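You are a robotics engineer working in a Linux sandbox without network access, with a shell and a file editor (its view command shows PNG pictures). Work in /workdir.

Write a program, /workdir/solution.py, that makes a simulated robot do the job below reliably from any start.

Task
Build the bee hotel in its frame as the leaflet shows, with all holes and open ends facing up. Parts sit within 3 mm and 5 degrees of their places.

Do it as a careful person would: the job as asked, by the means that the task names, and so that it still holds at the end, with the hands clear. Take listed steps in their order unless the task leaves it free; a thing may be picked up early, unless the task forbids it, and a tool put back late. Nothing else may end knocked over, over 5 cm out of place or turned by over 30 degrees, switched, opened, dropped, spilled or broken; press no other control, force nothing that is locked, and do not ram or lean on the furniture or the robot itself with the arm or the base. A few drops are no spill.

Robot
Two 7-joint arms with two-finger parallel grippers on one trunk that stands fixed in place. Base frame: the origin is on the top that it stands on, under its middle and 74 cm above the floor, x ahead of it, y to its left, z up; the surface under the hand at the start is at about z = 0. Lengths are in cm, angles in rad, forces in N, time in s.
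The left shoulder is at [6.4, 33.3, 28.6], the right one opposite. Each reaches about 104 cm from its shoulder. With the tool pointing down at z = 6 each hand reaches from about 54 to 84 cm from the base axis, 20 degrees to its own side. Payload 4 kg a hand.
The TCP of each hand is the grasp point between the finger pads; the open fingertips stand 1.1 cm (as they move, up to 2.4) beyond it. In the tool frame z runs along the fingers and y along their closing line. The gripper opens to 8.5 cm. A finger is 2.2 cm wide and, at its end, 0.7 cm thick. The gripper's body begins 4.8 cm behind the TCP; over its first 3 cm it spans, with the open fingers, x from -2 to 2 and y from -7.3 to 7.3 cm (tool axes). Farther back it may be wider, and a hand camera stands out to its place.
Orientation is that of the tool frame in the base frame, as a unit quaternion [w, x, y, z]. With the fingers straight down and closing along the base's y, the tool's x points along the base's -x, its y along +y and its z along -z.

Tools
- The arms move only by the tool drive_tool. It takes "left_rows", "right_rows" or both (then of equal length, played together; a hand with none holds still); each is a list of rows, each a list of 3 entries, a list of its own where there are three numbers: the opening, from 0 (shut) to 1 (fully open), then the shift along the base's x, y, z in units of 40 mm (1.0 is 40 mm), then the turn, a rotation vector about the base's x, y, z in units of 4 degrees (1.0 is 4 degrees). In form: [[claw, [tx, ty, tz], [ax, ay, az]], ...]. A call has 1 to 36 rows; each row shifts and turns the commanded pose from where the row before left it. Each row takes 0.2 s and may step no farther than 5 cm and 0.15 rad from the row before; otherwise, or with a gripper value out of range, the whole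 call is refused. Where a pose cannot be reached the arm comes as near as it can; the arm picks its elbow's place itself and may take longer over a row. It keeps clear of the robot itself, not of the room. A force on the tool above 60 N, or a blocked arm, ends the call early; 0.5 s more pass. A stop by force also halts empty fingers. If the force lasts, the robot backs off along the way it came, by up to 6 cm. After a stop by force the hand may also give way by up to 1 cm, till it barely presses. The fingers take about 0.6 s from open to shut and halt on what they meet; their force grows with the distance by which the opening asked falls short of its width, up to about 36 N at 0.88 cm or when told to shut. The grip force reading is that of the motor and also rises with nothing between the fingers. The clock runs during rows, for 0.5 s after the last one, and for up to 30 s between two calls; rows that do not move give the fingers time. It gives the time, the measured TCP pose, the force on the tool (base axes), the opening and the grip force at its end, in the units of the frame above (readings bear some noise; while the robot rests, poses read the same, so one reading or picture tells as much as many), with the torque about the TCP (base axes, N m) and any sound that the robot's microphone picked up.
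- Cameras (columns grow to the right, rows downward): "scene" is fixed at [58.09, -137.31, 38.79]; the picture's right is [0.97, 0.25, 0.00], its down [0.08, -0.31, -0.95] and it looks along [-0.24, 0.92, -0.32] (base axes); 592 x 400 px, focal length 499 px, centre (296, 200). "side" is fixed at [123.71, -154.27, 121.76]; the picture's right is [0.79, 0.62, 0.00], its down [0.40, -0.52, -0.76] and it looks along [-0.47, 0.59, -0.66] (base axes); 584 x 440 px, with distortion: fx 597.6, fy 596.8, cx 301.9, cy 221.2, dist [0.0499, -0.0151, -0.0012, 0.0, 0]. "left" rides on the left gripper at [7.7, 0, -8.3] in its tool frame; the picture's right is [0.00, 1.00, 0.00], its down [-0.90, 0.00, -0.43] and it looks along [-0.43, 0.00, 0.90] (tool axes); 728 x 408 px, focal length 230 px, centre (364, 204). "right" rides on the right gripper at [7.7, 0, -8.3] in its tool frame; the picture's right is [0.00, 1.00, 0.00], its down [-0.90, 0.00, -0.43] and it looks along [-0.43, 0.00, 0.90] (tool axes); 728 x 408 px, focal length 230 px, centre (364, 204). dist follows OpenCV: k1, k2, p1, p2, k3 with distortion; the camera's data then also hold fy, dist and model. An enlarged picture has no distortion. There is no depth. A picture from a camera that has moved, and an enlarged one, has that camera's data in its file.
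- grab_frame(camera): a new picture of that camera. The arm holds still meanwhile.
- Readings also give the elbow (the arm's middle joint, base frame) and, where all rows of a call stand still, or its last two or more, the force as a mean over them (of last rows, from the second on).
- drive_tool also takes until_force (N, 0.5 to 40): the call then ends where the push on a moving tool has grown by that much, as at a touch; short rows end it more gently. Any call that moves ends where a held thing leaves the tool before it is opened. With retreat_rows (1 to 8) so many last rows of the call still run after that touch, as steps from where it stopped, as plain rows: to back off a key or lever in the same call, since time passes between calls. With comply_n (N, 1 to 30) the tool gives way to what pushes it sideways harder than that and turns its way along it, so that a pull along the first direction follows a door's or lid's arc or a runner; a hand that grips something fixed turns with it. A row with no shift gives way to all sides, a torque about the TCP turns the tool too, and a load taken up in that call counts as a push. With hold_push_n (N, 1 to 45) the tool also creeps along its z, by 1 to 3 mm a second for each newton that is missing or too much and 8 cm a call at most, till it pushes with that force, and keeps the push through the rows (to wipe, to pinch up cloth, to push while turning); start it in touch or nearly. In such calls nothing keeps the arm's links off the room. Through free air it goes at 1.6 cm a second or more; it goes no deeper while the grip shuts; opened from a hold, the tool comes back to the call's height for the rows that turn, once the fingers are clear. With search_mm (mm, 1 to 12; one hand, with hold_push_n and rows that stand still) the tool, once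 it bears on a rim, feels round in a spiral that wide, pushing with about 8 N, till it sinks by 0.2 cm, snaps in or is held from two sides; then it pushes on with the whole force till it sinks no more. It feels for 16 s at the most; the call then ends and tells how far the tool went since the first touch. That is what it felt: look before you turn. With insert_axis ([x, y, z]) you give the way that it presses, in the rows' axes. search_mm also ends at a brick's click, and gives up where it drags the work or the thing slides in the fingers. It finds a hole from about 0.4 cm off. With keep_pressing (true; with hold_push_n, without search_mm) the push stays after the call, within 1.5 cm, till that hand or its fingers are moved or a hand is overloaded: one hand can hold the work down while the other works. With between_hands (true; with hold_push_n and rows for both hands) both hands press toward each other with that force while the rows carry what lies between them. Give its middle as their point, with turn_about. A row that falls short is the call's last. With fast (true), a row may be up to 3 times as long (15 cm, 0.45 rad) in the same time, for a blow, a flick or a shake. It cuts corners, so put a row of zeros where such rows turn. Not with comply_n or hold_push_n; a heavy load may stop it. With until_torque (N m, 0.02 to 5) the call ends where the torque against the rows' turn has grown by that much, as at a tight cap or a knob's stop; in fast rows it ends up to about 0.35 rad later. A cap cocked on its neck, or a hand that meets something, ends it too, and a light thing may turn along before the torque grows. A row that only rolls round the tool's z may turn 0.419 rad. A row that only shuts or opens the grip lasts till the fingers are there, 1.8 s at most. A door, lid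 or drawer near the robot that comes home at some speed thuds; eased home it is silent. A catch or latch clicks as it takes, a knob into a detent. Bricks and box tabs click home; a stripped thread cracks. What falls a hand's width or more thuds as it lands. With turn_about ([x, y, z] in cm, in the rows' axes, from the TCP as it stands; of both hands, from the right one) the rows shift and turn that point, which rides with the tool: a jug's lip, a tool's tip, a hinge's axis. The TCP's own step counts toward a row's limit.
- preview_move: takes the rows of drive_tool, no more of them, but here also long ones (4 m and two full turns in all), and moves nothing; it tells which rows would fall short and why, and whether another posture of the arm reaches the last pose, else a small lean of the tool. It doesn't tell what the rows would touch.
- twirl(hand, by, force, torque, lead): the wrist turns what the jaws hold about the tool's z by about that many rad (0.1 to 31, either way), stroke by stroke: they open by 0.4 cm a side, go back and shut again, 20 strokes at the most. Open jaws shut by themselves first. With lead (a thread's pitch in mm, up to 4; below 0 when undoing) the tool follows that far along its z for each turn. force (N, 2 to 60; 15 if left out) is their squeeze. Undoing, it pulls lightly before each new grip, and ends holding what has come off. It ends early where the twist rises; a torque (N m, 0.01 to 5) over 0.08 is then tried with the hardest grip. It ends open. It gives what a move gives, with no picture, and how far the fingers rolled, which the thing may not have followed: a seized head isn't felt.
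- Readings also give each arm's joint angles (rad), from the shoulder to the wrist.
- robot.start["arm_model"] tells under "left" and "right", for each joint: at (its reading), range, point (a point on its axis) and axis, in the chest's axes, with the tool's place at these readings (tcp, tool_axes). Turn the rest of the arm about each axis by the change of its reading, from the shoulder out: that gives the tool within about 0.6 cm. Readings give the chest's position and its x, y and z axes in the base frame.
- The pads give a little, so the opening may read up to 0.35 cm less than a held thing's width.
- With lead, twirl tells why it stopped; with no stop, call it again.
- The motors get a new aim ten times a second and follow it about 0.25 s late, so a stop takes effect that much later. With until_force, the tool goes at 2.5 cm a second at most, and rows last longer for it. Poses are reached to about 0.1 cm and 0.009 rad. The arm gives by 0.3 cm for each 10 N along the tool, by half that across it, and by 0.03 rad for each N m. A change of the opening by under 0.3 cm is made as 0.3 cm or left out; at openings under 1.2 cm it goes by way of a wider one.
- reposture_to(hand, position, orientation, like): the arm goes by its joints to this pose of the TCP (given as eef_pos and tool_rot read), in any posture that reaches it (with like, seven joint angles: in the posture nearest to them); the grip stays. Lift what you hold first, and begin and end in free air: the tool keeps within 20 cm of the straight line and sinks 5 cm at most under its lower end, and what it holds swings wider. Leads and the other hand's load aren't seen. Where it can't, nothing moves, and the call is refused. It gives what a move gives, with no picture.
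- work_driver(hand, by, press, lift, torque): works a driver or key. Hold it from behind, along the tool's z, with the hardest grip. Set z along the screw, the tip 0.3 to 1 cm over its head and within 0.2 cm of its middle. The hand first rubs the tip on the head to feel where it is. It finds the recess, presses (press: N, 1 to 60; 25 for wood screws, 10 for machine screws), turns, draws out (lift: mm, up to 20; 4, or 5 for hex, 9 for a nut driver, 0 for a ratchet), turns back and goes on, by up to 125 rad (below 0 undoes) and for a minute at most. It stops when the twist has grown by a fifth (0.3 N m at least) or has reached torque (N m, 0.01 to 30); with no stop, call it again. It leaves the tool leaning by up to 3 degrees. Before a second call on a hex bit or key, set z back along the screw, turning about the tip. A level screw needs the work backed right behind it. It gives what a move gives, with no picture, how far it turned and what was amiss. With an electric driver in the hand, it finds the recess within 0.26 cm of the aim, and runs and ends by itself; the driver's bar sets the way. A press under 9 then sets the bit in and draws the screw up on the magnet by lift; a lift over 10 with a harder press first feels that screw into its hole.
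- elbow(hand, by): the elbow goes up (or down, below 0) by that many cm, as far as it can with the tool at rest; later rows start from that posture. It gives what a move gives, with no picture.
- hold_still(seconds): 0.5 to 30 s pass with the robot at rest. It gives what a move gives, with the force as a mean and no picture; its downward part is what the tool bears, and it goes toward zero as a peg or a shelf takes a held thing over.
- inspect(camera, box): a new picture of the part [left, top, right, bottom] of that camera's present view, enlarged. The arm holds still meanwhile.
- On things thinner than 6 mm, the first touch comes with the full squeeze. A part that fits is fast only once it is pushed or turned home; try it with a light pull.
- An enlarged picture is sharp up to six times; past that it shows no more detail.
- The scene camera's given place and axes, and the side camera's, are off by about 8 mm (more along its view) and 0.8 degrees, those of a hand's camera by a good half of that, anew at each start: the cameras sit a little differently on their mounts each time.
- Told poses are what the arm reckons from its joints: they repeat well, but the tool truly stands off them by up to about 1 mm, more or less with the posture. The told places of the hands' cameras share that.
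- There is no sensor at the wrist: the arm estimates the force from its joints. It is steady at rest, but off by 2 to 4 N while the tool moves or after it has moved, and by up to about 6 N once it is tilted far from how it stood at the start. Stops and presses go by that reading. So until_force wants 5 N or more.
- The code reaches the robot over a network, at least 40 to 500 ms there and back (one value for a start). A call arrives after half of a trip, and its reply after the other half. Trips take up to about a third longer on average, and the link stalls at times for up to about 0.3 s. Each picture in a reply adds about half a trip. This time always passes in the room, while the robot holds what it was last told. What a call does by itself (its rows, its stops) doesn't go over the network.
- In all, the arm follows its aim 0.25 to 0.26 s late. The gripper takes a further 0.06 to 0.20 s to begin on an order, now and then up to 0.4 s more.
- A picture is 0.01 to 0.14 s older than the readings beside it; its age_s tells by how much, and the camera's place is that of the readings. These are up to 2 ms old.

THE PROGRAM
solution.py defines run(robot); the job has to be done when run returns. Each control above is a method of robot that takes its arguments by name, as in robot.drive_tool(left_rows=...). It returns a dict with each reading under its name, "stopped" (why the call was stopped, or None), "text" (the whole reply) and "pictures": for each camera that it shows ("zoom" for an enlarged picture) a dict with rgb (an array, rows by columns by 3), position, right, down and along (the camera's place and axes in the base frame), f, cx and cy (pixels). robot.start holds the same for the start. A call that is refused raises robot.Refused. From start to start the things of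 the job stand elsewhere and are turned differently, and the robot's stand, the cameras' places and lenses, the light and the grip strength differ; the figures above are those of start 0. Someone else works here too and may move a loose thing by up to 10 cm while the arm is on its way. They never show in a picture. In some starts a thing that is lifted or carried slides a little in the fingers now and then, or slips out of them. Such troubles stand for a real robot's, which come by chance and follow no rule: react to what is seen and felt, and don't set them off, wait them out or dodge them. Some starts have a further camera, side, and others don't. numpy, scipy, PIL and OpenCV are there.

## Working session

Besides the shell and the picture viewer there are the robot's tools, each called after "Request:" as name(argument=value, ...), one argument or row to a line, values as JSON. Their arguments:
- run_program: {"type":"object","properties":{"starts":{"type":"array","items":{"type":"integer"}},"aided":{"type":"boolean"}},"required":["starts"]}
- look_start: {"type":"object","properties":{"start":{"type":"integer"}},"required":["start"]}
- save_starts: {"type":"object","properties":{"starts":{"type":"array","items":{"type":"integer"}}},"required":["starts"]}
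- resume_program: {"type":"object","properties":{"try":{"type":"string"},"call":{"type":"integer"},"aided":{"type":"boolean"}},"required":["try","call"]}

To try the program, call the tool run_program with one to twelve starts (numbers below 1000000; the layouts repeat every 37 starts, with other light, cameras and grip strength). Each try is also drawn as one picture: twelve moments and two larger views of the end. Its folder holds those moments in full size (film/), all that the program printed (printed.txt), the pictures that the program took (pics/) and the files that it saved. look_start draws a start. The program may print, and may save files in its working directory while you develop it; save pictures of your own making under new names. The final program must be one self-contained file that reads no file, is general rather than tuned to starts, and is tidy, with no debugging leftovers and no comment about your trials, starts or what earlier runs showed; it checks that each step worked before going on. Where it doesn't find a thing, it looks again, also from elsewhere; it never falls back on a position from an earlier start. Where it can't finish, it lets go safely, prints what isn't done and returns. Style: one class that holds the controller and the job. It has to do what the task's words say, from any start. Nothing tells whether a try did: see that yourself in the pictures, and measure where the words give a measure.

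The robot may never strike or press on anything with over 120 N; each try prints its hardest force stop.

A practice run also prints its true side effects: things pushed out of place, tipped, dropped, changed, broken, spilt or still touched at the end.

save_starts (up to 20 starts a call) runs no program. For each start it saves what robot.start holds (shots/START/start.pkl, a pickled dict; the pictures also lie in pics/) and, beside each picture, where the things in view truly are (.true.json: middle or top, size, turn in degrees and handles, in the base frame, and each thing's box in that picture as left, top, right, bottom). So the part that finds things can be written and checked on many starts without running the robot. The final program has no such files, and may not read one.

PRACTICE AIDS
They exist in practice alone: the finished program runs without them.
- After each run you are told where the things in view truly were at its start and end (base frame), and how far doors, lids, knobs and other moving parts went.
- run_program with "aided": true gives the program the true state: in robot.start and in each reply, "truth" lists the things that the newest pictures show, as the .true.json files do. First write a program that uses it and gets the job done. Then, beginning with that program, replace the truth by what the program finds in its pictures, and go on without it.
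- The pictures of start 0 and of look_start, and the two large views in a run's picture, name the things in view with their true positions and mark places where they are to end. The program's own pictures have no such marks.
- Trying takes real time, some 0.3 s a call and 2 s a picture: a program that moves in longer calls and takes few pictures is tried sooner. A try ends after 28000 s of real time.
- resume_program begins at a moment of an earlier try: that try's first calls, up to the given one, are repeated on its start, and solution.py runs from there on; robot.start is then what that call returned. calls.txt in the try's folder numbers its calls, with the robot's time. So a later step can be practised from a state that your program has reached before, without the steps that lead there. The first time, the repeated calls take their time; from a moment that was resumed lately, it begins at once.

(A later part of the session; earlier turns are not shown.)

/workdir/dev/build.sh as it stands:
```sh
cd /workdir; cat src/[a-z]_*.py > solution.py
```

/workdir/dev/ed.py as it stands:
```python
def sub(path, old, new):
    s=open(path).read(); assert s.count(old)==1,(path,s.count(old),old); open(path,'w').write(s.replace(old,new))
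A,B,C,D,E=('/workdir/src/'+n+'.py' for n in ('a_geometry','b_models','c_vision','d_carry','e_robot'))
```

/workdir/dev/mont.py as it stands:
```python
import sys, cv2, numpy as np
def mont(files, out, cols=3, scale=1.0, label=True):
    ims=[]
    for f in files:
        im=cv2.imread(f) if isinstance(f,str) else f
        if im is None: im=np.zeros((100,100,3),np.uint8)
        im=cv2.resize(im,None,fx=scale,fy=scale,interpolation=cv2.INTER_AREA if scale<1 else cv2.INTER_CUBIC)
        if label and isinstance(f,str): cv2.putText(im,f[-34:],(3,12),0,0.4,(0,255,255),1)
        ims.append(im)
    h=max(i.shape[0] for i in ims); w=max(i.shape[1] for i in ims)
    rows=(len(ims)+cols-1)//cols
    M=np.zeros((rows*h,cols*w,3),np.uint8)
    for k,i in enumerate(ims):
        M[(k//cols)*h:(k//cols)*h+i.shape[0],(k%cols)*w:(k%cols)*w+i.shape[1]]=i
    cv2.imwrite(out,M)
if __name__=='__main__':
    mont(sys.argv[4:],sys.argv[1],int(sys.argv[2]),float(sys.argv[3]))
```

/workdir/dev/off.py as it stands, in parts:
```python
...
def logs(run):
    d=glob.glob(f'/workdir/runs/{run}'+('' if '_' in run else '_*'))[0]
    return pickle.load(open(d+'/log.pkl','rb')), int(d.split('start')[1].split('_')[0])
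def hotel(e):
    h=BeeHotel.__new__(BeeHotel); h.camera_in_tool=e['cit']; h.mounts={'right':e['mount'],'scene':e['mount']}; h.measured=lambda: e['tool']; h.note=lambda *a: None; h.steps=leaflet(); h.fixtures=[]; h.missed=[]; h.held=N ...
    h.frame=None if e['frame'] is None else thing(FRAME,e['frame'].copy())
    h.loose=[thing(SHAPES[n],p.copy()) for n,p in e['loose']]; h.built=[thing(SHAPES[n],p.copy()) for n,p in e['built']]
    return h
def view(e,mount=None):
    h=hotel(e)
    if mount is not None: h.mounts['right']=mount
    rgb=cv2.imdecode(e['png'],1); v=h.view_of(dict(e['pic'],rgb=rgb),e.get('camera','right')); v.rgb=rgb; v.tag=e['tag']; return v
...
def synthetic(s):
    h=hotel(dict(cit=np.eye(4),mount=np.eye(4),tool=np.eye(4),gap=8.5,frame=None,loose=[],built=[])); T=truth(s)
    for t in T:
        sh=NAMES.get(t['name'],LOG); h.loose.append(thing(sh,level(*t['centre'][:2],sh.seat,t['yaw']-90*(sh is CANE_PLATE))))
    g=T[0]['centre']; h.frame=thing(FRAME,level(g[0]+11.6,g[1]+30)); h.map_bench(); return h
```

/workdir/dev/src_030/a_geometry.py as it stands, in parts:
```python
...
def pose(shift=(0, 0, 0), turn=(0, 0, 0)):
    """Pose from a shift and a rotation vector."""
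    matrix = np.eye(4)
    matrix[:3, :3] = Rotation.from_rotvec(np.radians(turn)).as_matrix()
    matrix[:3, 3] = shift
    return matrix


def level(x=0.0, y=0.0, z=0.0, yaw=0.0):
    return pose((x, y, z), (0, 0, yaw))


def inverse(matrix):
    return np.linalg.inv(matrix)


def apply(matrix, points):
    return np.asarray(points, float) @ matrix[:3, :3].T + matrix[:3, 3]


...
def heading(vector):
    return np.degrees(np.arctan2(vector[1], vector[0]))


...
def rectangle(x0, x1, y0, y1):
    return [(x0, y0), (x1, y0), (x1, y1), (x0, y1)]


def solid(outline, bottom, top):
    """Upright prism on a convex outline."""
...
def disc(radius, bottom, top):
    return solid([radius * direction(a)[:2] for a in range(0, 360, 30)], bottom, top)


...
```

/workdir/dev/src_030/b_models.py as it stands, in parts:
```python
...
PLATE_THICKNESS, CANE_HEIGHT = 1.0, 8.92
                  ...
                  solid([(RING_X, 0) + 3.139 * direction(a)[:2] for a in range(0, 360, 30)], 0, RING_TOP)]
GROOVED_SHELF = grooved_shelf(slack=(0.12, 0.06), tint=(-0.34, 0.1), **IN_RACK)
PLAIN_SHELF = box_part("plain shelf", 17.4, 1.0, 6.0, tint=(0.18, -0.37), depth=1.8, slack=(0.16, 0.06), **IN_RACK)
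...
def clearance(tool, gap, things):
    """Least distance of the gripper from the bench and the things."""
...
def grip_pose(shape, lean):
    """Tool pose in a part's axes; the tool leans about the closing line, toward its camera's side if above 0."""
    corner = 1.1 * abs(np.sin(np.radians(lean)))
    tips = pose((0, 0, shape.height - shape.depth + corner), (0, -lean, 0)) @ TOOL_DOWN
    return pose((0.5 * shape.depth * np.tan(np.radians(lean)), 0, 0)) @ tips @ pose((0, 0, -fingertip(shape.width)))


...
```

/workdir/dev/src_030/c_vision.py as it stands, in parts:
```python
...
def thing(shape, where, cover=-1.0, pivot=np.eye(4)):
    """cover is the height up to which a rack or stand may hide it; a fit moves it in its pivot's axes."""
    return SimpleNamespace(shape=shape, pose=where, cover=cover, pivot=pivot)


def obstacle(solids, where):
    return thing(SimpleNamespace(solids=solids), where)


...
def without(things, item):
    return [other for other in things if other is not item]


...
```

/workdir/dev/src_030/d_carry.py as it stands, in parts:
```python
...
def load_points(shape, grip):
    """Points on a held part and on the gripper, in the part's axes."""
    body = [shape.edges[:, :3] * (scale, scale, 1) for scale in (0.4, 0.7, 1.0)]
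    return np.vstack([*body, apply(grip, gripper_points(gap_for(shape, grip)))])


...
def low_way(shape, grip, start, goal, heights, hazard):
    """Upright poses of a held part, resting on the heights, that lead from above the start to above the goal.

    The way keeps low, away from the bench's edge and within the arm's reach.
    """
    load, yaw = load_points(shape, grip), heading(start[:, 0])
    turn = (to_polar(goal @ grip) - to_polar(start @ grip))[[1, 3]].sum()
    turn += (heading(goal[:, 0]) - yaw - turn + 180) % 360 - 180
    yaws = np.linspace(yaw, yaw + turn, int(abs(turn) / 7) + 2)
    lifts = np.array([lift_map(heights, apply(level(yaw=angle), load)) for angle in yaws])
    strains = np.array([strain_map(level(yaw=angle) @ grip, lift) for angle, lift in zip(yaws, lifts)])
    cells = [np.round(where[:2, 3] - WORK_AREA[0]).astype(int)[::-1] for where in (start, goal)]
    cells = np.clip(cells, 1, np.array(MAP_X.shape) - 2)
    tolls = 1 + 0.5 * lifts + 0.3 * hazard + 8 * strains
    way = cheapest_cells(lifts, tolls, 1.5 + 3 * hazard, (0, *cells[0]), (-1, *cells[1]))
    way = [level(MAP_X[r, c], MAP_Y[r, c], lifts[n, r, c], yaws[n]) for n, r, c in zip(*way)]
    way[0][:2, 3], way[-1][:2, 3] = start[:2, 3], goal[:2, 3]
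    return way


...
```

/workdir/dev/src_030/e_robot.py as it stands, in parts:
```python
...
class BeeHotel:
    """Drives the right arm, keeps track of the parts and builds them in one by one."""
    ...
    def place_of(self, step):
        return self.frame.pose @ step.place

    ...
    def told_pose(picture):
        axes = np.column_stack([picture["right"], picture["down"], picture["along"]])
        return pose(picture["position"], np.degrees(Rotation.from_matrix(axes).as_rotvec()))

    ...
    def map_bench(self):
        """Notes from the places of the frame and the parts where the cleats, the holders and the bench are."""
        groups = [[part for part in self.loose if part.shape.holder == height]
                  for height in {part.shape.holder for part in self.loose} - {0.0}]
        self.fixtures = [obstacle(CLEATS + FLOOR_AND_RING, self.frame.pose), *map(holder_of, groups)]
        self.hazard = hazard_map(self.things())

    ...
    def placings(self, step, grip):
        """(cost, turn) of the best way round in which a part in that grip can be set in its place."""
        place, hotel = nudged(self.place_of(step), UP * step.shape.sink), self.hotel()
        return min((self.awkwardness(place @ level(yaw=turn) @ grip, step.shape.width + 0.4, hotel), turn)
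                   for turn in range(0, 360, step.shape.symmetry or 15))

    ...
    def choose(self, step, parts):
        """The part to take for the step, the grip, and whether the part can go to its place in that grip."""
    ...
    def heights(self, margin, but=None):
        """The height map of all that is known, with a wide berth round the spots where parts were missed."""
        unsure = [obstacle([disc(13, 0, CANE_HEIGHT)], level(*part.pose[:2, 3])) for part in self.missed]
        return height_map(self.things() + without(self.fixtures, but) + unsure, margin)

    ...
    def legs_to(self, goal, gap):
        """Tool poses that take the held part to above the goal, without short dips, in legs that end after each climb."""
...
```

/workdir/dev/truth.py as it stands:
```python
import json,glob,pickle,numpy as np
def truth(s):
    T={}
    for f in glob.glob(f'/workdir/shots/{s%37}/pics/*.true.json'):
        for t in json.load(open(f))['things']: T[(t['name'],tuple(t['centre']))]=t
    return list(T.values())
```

View /workdir/dev/m1.png

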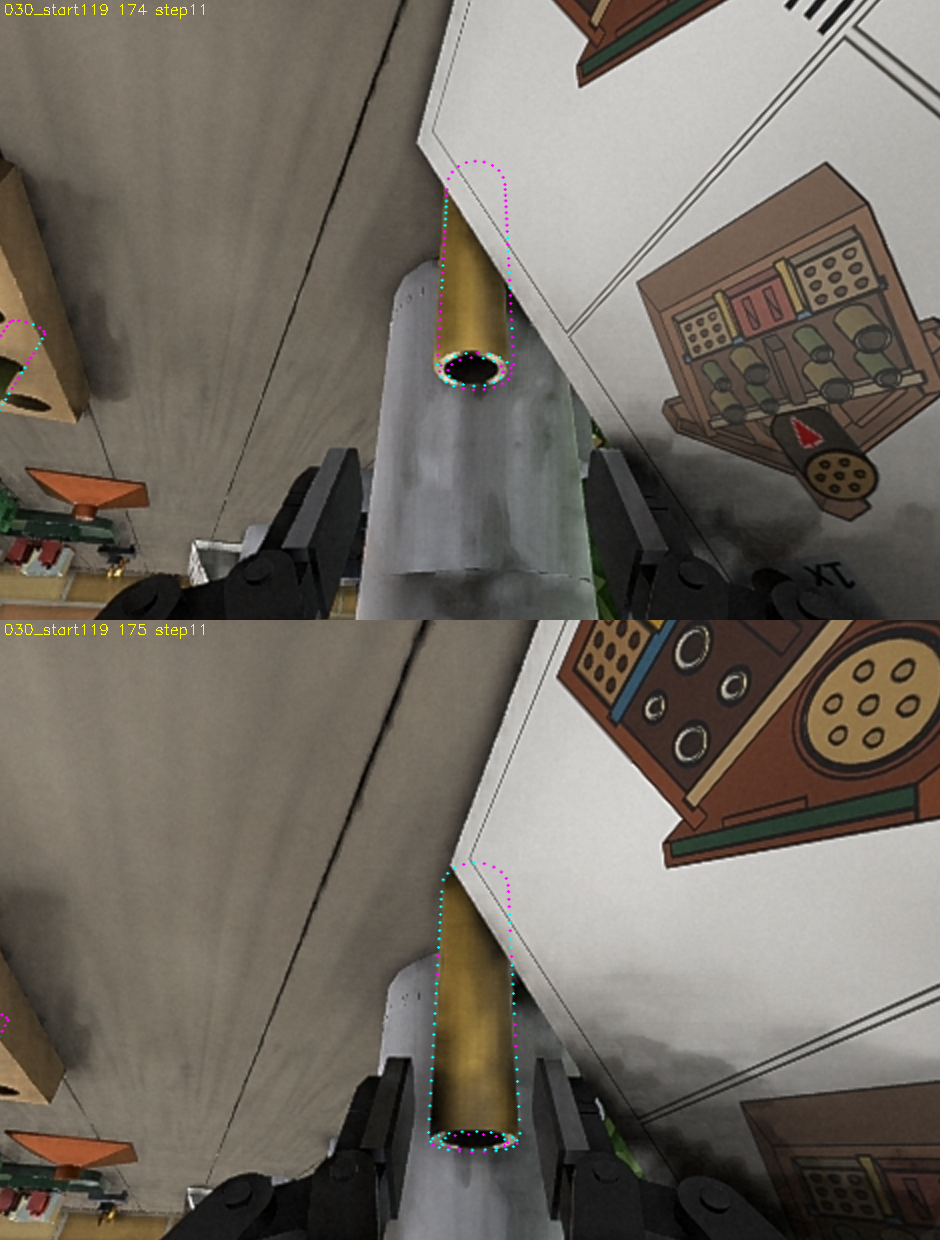

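```bash
cd /workdir/dev; cat > t40.py <<'EOF'
from off import *
ims=[]
for s in (93,111,112,113,114,115,116,117,118,119):
    L,_=logs(f'030_start{s}'); e0=[e for e in L if e['tag']=='step0'][0]; h=hotel(e0); F=h.frame.pose
    cand=[e for e in L if e['camera']=='right']
    tgt=apply(F,np.array([[-42.,-10,0],[-42,8,0],[-42,-30,0]]))
    def score(e):
        P=BeeHotel.told_pose(e['pic']); l=(tgt-P[:3,3])@P[:3,:3]; u=230*l[:,:2]/np.maximum(l[:,2:],.01)
        return np.sum((abs(u[:,0])<350)&(u[:,1]>-190)&(u[:,1]<110))+P[2,3]/100
    v=view(max(cand,key=score),e0['mount']); c=0.25
    grid=F@np.array([[c,0,-70],[0,-c,35],[0,0,0],[0,0,1]]); lens=np.array([[v.focal,0,v.centre[0]],[0,v.focal,v.centre[1]],[0,0,1]])
    im=cv2.warpPerspective(np.ascontiguousarray(v.rgb[:,:,::-1]),lens@inverse(v.pose)[:3]@grid,(260,360),flags=cv2.INTER_LINEAR|cv2.WARP_INVERSE_MAP)
    for x in range(-60,0,10): cv2.line(im,(int((x+70)/c),0),(int((x+70)/c),360),(0,0,255) if x==-40 else (255,0,0),1)
    for y in range(-50,40,10): cv2.line(im,(0,int((35-y)/c)),(260,int((35-y)/c)),(0,0,255) if y==0 else (255,0,0),1)
    cv2.putText(im,str(s%37),(3,14),0,0.5,(0,255,255),1); ims.append(im)
mont(ims,'m1.png',5)
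EOF
python3 t40.py
```

```text
(no output)
```

View /workdir/dev/m1.png

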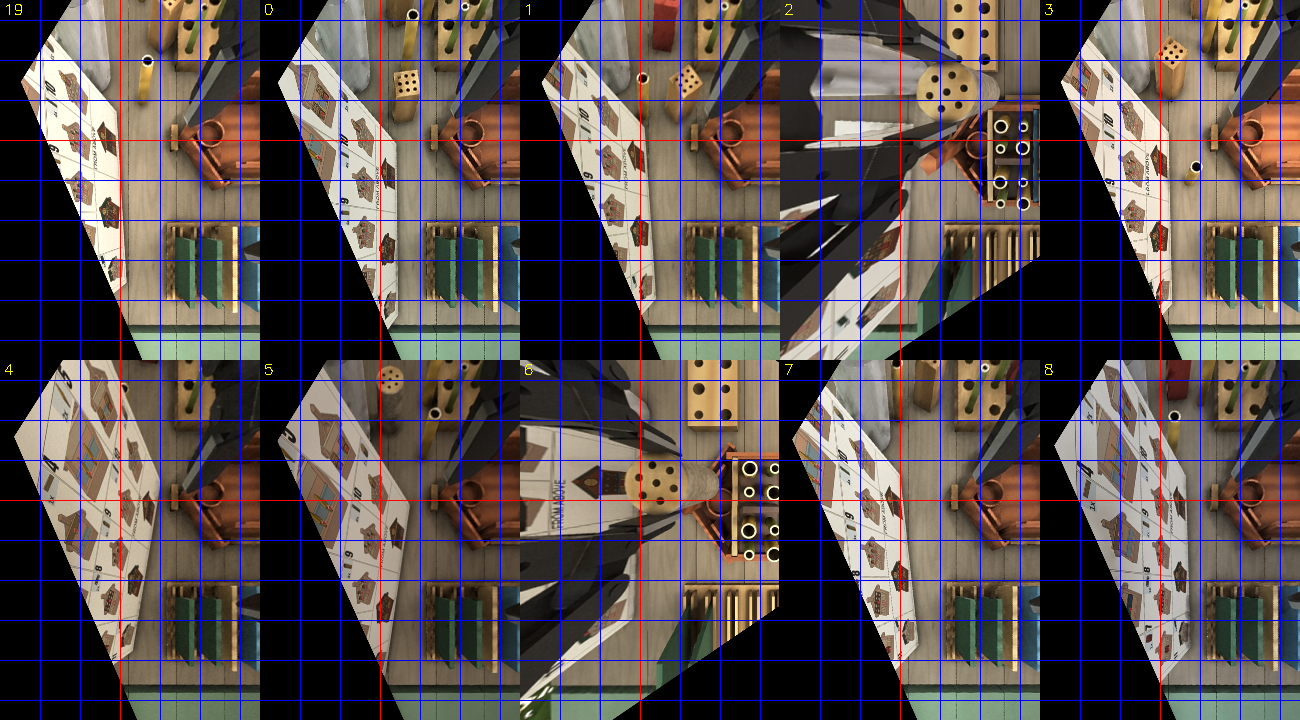

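```bash
cd /workdir/dev; grep -c "carry stopped" ../runs/0{19,24,27,29,30}_*/notes.txt | grep -v ":0"; grep -h "hover stopped\|align blocked\|no room\|! short\|take failed" ../runs/030*/notes.txt | head; cat > t41.py <<'EOF'
from off import *
from multiprocessing import Pool
cv2.setNumThreads(1)
def f(s):
    L,_=logs(f'030_start{s}'); h=hotel([e for e in L if e['tag']=='step0'][0]); h.map_bench(); out=[]
    for k,st in enumerate(h.steps):
        part,grip,direct=h.choose(st,[p for p in h.loose if p.shape is st.shape])
        h.loose=without(h.loose,part); h.held=part; h.in_hand=inverse(grip); h.aim=part.pose@grip
        turn=level(yaw=h.placings(st,grip)[1]); legs=h.legs_to(h.place_of(st)@st.approach@turn,1.3); load=load_points(st.shape,grip)
        P=np.vstack([apply(inverse(h.frame.pose)@t@h.in_hand,load) for leg in legs for t in leg]); P=P[(P[:,1]<6)&(P[:,1]>-46)]
        pen=np.r_[-99,(-30-P[:,0])-P[:,2]]; i=pen.argmax()
        if pen[i]>-1: out.append('%d:%.1f@%s'%(k,pen[i],P[i-1].round(0)))
        h.held=None; h.built.append(thing(st.shape,h.place_of(st)))
    return str(s%37)+' '+' '.join(out)
if __name__=='__main__':
    with Pool(2) as P: print('\n'.join(P.map(f,(93,111,112,113,114,115,116,117,118,119))))
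EOF
time python3 t41.py
```

```text
../runs/019_start43/notes.txt:8
../runs/019_start50/notes.txt:1
../runs/024_start53/notes.txt:1
../runs/024_start54/notes.txt:1
../runs/024_start75/notes.txt:2
../runs/024_start79/notes.txt:1
19 11:1.4@[-33.   6.   1.] 18:3.9@[-36.  -7.   3.]
0 5:5.5@[-37.   6.   1.] 11:-0.0@[-31.  -4.   1.] 18:3.9@[-36. -10.   3.]
1 5:1.3@[-33.   6.   1.] 11:9.1@[-40.   6.   1.] 18:3.9@[-36.  -7.   3.]
2 
3 10:2.9@[-34. -10.   1.] 11:-0.0@[-31.  -4.   1.] 18:3.9@[-36. -10.   3.]
4 18:3.9@[-36. -10.   2.]
5 11:0.0@[-31.   4.   1.] 18:3.9@[-36.  -7.   3.]
6 11:1.0@[-32.  -1.   1.] 18:3.9@[-36. -10.   3.]
7 18:3.8@[-36.  -7.   3.]
8 10:3.4@[-35.   6.   1.] 11:10.2@[-42.   6.   1.] 18:4.0@[-36. -10.   3.]
real	9m10.916s
user	15m11.784s
sys	0m1.623s
```

```bash
cd /workdir/dev; for r in 019 024; do python3 rep.py $r | grep "carry stopped" | sed 's/stopped in row.*\(\[.*\] \[\)/ \1/' | cut -c1-100 | head -12; done; grep -h "carry stopped" ../runs/024*/notes.txt | sed 's/.*\(\[.*\] \[.*\)/\1/'; for s in 115 116 119 93; do awk '/== step 18/,/aligned/' ../runs/030_start$s/notes.txt | grep -m3 "way\|in hand" | cut -c1-100; done
```

```text
6 ! carry stopped None [ 36.58 -11.04 9.62] [ 0.3 0.6 -1.4] #112
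6 ! carry stopped None [ 36.57 -11. 9.79] [ 0.7 -0.3 -2.3] #114
6 ! carry stopped None [ 36.56 -11. 9.79] [ 0.9 -0.4 -2.2] #116
6 ! carry stopped None [ 36.55 -11.03 9.87] [ 0.4 -0.4 -2.7] #118
6 ! carry stopped None [ 36.55 -11.03 9.86] [ 0.3 -0.5 -2.6] #120
6 ! carry stopped None [ 36.55 -11.03 9.86] [ 0.5 -0.6 -2.7] #122
6 ! carry stopped None [ 36.55 -11.03 9.86] [ 0.5 -0.6 -2.6] #124
6 ! carry stopped None [ 36.55 -11.03 9.86] [ 0.5 -0.6 -2.6] #126
14 ! carry stopped stopped in row 16 (right hand): the force on the tool changed by as much as was a
14 ! carry stopped stopped in row 16 (right hand): the force on the tool changed by as much as was a
8 ! carry stopped stopped in row 17 (right hand): the force on the tool changed by as much as was as
14 ! carry stopped stopped in row 7 (right hand): the force on the tool changed by as much as was as
14 ! carry stopped stopped in row 3 (right hand): the force on the tool changed by as much as was as
14 ! carry stopped stopped in row 8 (right hand): the force on the tool changed by as much as was as
[ 30.07 -40.98  11.4 ] [ 1.2 -1.6  2.3] #223
[ 30.12 -47.    11.49] [ 0.3 -1.   0.6] #122
[ 31.96 -47.05  11.53] [0.2 2.1 1.2] #204
[ 31.98 -47.03  11.53] [-0.1 -1.7  2. ] #206
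[ 33.03 -47.04  11.52] [-0.4 -1.7  1.5] #200
  way [(68, 5.4), (3, 5.4)] #274
    in hand [ 0.01 -0.03 -0.05 -0.05 -1.35  0.11] (0.86,97) (0.92,125)  #276
    in hand [ 0.   -0.02 -0.1  -0.02 -1.45  0.04] (0.95,85) (0.91,126)  #278
  way [(66, 5.2), (3, 5.4)] #276
    in hand [-0.04 -0.02 -0.1   0.06 -0.25  0.04] (0.82,90) (0.92,95)  #278
    in hand [-0.07  0.02 -0.09 -0.12 -0.18 -0.12] (0.91,94) (0.97,106)  #280
  way [(67, 5.4), (3, 5.4)] #274
    in hand [-0.01 -0.03 -0.05 -0.12  0.02  0.16] (0.94,103) (0.96,101)  #276
    in hand [-0.05 -0.05 -0.06 -0.04 -0.21  0.15] (0.92,102) (0.92,153)  #278
  way [(68, 5.4), (3, 5.4)] #266
    in hand [-0.1  -0.09  0.26  0.24 -0.44  0.14] (0.86,109) (0.96,150)  #268
    in hand [-0.   -0.05  0.22  0.07  0.29  0.26] (0.94,108) (0.95,143)  #270
```

```bash
cd /workdir/dev; cat > e7.py <<'EOF'
from ed import *
sub(B,"GROOVED_SHELF = grooved","LEAFLET_ZONE = [solid(rectangle(-60, -29.0 - height, -48, 3), 0, height) for height in (2, 4, 6, 8)]\nGROOVED_SHELF = grooved")
sub(E,'''        """The height map of all that is known, with a wide berth round the spots where parts were missed."""
        unsure = [obstacle([disc(13, 0, CANE_HEIGHT)], level(*part.pose[:2, 3])) for part in self.missed]
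''','''        """The height map of all that is known, with a berth for missed parts and for the leaflet behind the gable."""
        unsure = [obstacle([disc(13, 0, CANE_HEIGHT)], level(*part.pose[:2, 3])) for part in self.missed]
        unsure.append(obstacle(LEAFLET_ZONE, self.frame.pose))
''')
EOF
python3 e7.py; sh build.sh; cat > t42.py <<'EOF'
from off import *
from multiprocessing import Pool
cv2.setNumThreads(1)
def f(a):
    s,ks=a
    L,_=logs(f'030_start{s}'); h0=hotel([e for e in L if e['tag']=='step0'][0]); h0.map_bench(); out=[]
    for k in ks:
        h=hotel([e for e in L if e['tag']=='step%d'%k][0]); h.fixtures=h0.fixtures; h.hazard=h0.hazard; st=h.steps[k]; t=time.time()
        part,grip,direct=h.choose(st,[p for p in h.loose if p.shape is st.shape]); t1=time.time()
        h.loose=without(h.loose,part); h.held=part; h.in_hand=inverse(grip); h.aim=part.pose@grip
        turn=level(yaw=h.placings(st,grip)[1]); legs=h.legs_to(h.place_of(st)@st.approach@turn,1.3)
        W=[inverse(h.frame.pose)@t@h.in_hand for leg in legs for t in leg]
        out.append('%d/%d %.0f+%.0fs '%(s%37,k,t1-t,time.time()-t1)+' '.join('(%.0f,%.0f,%.0f|%.0f)'%(*w[:3,3],heading(w[:,0])) for w in W[::7]+W[-1:]))
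    return '\n'.join(out)
if __name__=='__main__':
    with Pool(2) as P: print('\n'.join(P.map(f,((112,(11,17,18)),(113,(17,18)),(117,(18,)),(119,(11,)),(114,(10,))))))
EOF
time python3 t42.py
```

```text
1/11 0+0s (-39,6,3|0) (-33,6,3|0) (-30,1,3|0) (-28,-5,3|0) (-22,-11,1|0) (-19,-15,1|21) (-19,-15,1|68) (-13,-14,1|75) (-9,-11,9|75) (-9,-6,9|75)
1/17 0+0s (-22,-30,2|90) (-22,-24,2|90) (-22,-17,2|90) (-22,-11,5|90) (-20,-10,5|125) (-20,-9,5|125)
1/18 0+0s (-27,-30,2|90) (-27,-24,2|90) (-27,-17,2|90) (-27,-11,2|90) (-24,-11,1|118) (-22,-13,1|152) (-19,-16,1|180) (-14,-15,1|-166) (-7,-15,1|-166) (-2,-13,1|-153) (2,-12,1|-132) (7,-5,1|-132) (8,2,1|-132) (8,9,1|-132) (5,16,1|-132) (-1,20,1|-125) (-8,20,1|-125) (-14,20,4|-125) (-20,13,4|-125) (-20,9,5|-125)
2/17 0+0s (-22,-30,2|90) (-22,-24,2|90) (-22,-17,2|90) (-22,-12,5|90) (-20,-9,5|111) (-20,-9,5|125)
2/18 0+0s (-27,-30,2|90) (-27,-24,2|90) (-27,-17,2|90) (-27,-11,2|90) (-24,-11,1|111) (-22,-13,2|138) (-20,-15,2|173) (-15,-15,1|180) (-9,-14,1|-173) (-4,-14,1|-159) (-0,-13,1|-139) (4,-9,1|-125) (7,-2,1|-125) (8,5,1|-125) (6,12,1|-125) (2,18,1|-125) (-5,19,1|-125) (-11,19,4|-125) (-16,14,5|-125) (-20,9,5|-125)
6/18 0+0s (-27,-30,2|90) (-27,-24,2|90) (-27,-17,2|90) (-27,-11,2|90) (-23,-11,1|111) (-21,-13,1|145) (-18,-16,1|173) (-12,-15,1|180) (-6,-14,1|-173) (-2,-13,1|-153) (2,-12,1|-132) (6,-5,1|-132) (8,2,1|-132) (8,9,1|-132) (5,16,1|-132) (-2,18,1|-132) (-9,18,1|-132) (-15,18,4|-132) (-20,12,4|-125) (-20,9,5|-125)
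8/11 0+0s (-43,9,1|44) (-37,7,1|44) (-31,5,3|44) (-30,-2,3|44) (-26,-7,1|44) (-20,-13,1|49) (-15,-14,1|60) (-9,-12,2|60) (-9,-6,8|60) (-9,-6,8|60)
3/10 5+0s (-33,-10,7|-0) (-29,-6,3|-0) (-29,1,3|-0) (-25,7,2|-0) (-24,8,5|-30) (-18,6,8|-30) (-13,6,9|-30)
real	0m6.284s
user	0m7.125s
sys	0m0.382s
```

```bash
cd /workdir/dev; python3 - <<'EOF'
from ed import *
sub(B,"-29.0 - height","-30.0 - height")
sub(D,"0.3 * hazard + 8","0.5 * hazard + 8")
EOF
sh build.sh; python3 t42.py | grep "/18\|/11"
```

```text
1/11 0+0s (-39,6,3|0) (-33,6,3|0) (-29,4,3|21) (-29,-1,3|34) (-26,-7,1|34) (-20,-14,1|34) (-19,-15,1|75) (-12,-14,1|75) (-9,-10,9|75) (-9,-6,9|75)
1/18 0+0s (-27,-30,2|90) (-27,-24,2|90) (-27,-17,2|90) (-27,-11,2|90) (-25,-12,1|125) (-24,-13,1|166) (-26,-13,3|-166) (-27,-12,3|-125) (-31,-7,7|-125) (-30,-1,5|-125) (-26,6,5|-125) (-20,9,5|-125)
2/18 0+0s (-27,-30,2|90) (-27,-24,2|90) (-27,-17,2|90) (-27,-11,2|90) (-25,-11,1|118) (-24,-13,1|152) (-22,-16,1|180) (-15,-15,1|180) (-9,-14,1|-173) (-4,-14,1|-159) (-0,-13,1|-139) (4,-9,1|-125) (7,-2,1|-125) (8,5,1|-125) (6,12,1|-125) (2,18,1|-125) (-5,19,1|-125) (-11,19,4|-125) (-16,14,5|-125) (-20,9,5|-125)
6/18 0+0s (-27,-30,2|90) (-27,-24,2|90) (-27,-17,2|90) (-27,-11,2|90) (-23,-11,1|111) (-21,-13,1|145) (-18,-16,1|173) (-11,-16,1|173) (-4,-17,1|173) (-1,-18,1|145) (1,-18,1|111) (2,-14,1|90) (4,-7,1|90) (4,0,1|90) (4,5,1|104) (3,11,1|111) (-1,14,1|132) (-3,15,1|166) (-7,15,1|-173) (-13,15,4|-173) (-18,14,4|-159) (-20,13,4|-125) (-20,9,5|-125)
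8/11 0+0s (-43,9,1|44) (-37,7,1|44) (-31,4,3|44) (-29,-3,3|44) (-26,-7,1|44) (-20,-13,1|49) (-15,-14,1|60) (-9,-12,2|60) (-9,-6,8|60) (-9,-6,8|60)
```

```bash
cd /workdir/dev; for r in 027_start86 019_start53 029_start92 030_start114 024_start53; do awk '/== step 1 /,/== step 2/' ../runs/$r/notes.txt | grep -v "across\|frame\|seen" | awk '{print} /LOST|seated/{exit}' | sed 's/  */ /g' | cut -c1-100 | tail -5; done; cat > t43.py <<'EOF'
from off import *
h=synthetic(0); h.loose=h.loose[1:]; p=h.loose[0]
for play in (1.2,0.7,0.5,0):
  out=[]
  for d in (1.8,2.0,2.2,2.4,2.6):
    p.shape.depth=d; out.append(clearance(p.pose@grip_pose(p.shape,0),1+play,h.loose[1:]))
  print(play,np.round(out,2))
EOF
python3 t43.py
```

```text
pick plain shelf 5.56 [ 36.57 -79.05 0.6 ] [ 55.27 -56.43 7.24 146.55 0. 0. ] #23
 gap 1.00 #25
 way [(1, 2.1), (9, 4.2), (5, 8.5), (22, 8.5)] #25
 lost in path of 2 foot [ 36.56 -79.14 2.36] #25
LOST [ 36.57 -79.07 8.96] #25
 gap 1.01 #31
 way [(1, 3.8), (11, 5.4), (19, 8.4), (4, 8.4)] #31
 in hand [ 0.08 0.01 -0.08 -0.61 0.19 -0. ] (0.92,80) (0.99,153) #33
 lost in path of 12 foot [ 32.02 -65.98 5.16] #33
LOST [ 31.99 -65.92 11.71] #33
 entry 0.00 [ 0.06 -0.01 -0.88 -0.17 0. 0.1 ] #35
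 in hand [-0.05 -0.03 -0.06 -0.04 -0.01 -0.02] (0.97,77) (0.96,140) #37
 entered [ 0.03 0.01 -0.89 -0.08 0.02 0.14] #37
 lost in path of 11 foot [ 37.77 -48.98 3.01] #37
LOST [ 37.74 -48.93 9.58] #37
 gap 1.00 #37
 way [(1, 2.1), (9, 4.0), (5, 8.4), (22, 8.4)] #37
 in hand [-0.14 -0.02 -0.01 -0.21 0.14 0.09] (0.86,96) (0.98,91) #39
 lost in path of 10 foot [ 36.69 -76.01 2.46] #39
LOST [ 36.64 -76.08 9.05] #39
 aligned 2 [ 0.04 0.03 -0.03 0.24 0.03 0.02] #45
 entry 0.00 [-0.09 -0.02 -0.84 -0.01 0.1 -0.21] #45
 in hand [-0.27 0.03 -0.09 -0.69 -3.78 -0.28] (0.98,79) (0.98,134) #47
 entered [-0.08 -0.02 -0.84 -0.07 0.14 -0.06] #47
 seated 0.00 [-0.05 0.01 0.01 -0.07 0.14 -0.06] #47
1.2 [ 0.2   0.2   0.2   0.09 -0.11]
0.7 [ 0.45  0.45  0.27  0.07 -0.13]
0.5 [ 0.55  0.47  0.27  0.07 -0.13]
0 [0.8 0.8 0.7 0.5 0.3]
```

```bash
cd /workdir; ls; ls src dev | head -100; wc -l src/*; grep -n "PLAIN_SHELF" src/*.py | head -20
```

```text
dev
pics
runs
shots
solution.py
src
start0
dev:
ba.py
base.py
build.sh
cal0.npy
cal0b.npy
cal0c.npy
dr.py
drop.py
e1.py
e2.py
e3.py
e4.py
e5.py
e6.py
e7.py
ed.py
ff2.py
ff3.py
fitframe.py
fpad.py
fparts.py
fparts2.py
frame.json
frame2.json
geo.py
lg.py
m1.png
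m2.png
mont.py
o1.txt
o2.txt
off.py
pv.py
rep.py
sol_014.py
src_014
src_016
src_018
src_019
src_024
src_027
src_030
sv.py
t1.png
t1.py
t10.py
t11.py
t12.py
t13.py
t14.py
t15.py
t16.py
t17.py
t18.py
t19.py
t2.png
t2.py
t20.py
t21.py
t22.py
t23.py
t24.py
t25.py
t3.png
t3.py
t30.py
t31.py
t32.py
t33.py
t34.py
t35.py
t36.py
t37.py
t38.py
t39.py
t4.py
t40.py
t41.py
t42.py
t43.py
t5.py
t6.py
t7.py
t8.py
t9.py
tr.py
truth.py

src:
a_geometry.py
b_models.py
c_vision.py
d_carry.py
e_robot.py
z_dev.py
  161 src/a_geometry.py
  274 src/b_models.py
  288 src/c_vision.py
  267 src/d_carry.py
  858 src/e_robot.py
   34 src/z_dev.py
 1882 total
src/b_models.py:112:PLAIN_SHELF = box_part("plain shelf", 17.4, 1.0, 6.0, tint=(0.18, -0.37), depth=1.8, slack=(0.16, 0.06), **IN_RACK)
src/b_models.py:125:KIT = (GROOVED_SHELF, PLAIN_SHELF, DIVIDER, DRILLED_BLOCK, LACEWING_BLOCK, CANE_PLATE, THICK_CANE, THIN_CANE, LOG, ROOF)
src/b_models.py:131:             (PLAIN_SHELF, level(-15.355, 0, FLOOR, 90), WALL_TOP)]
```

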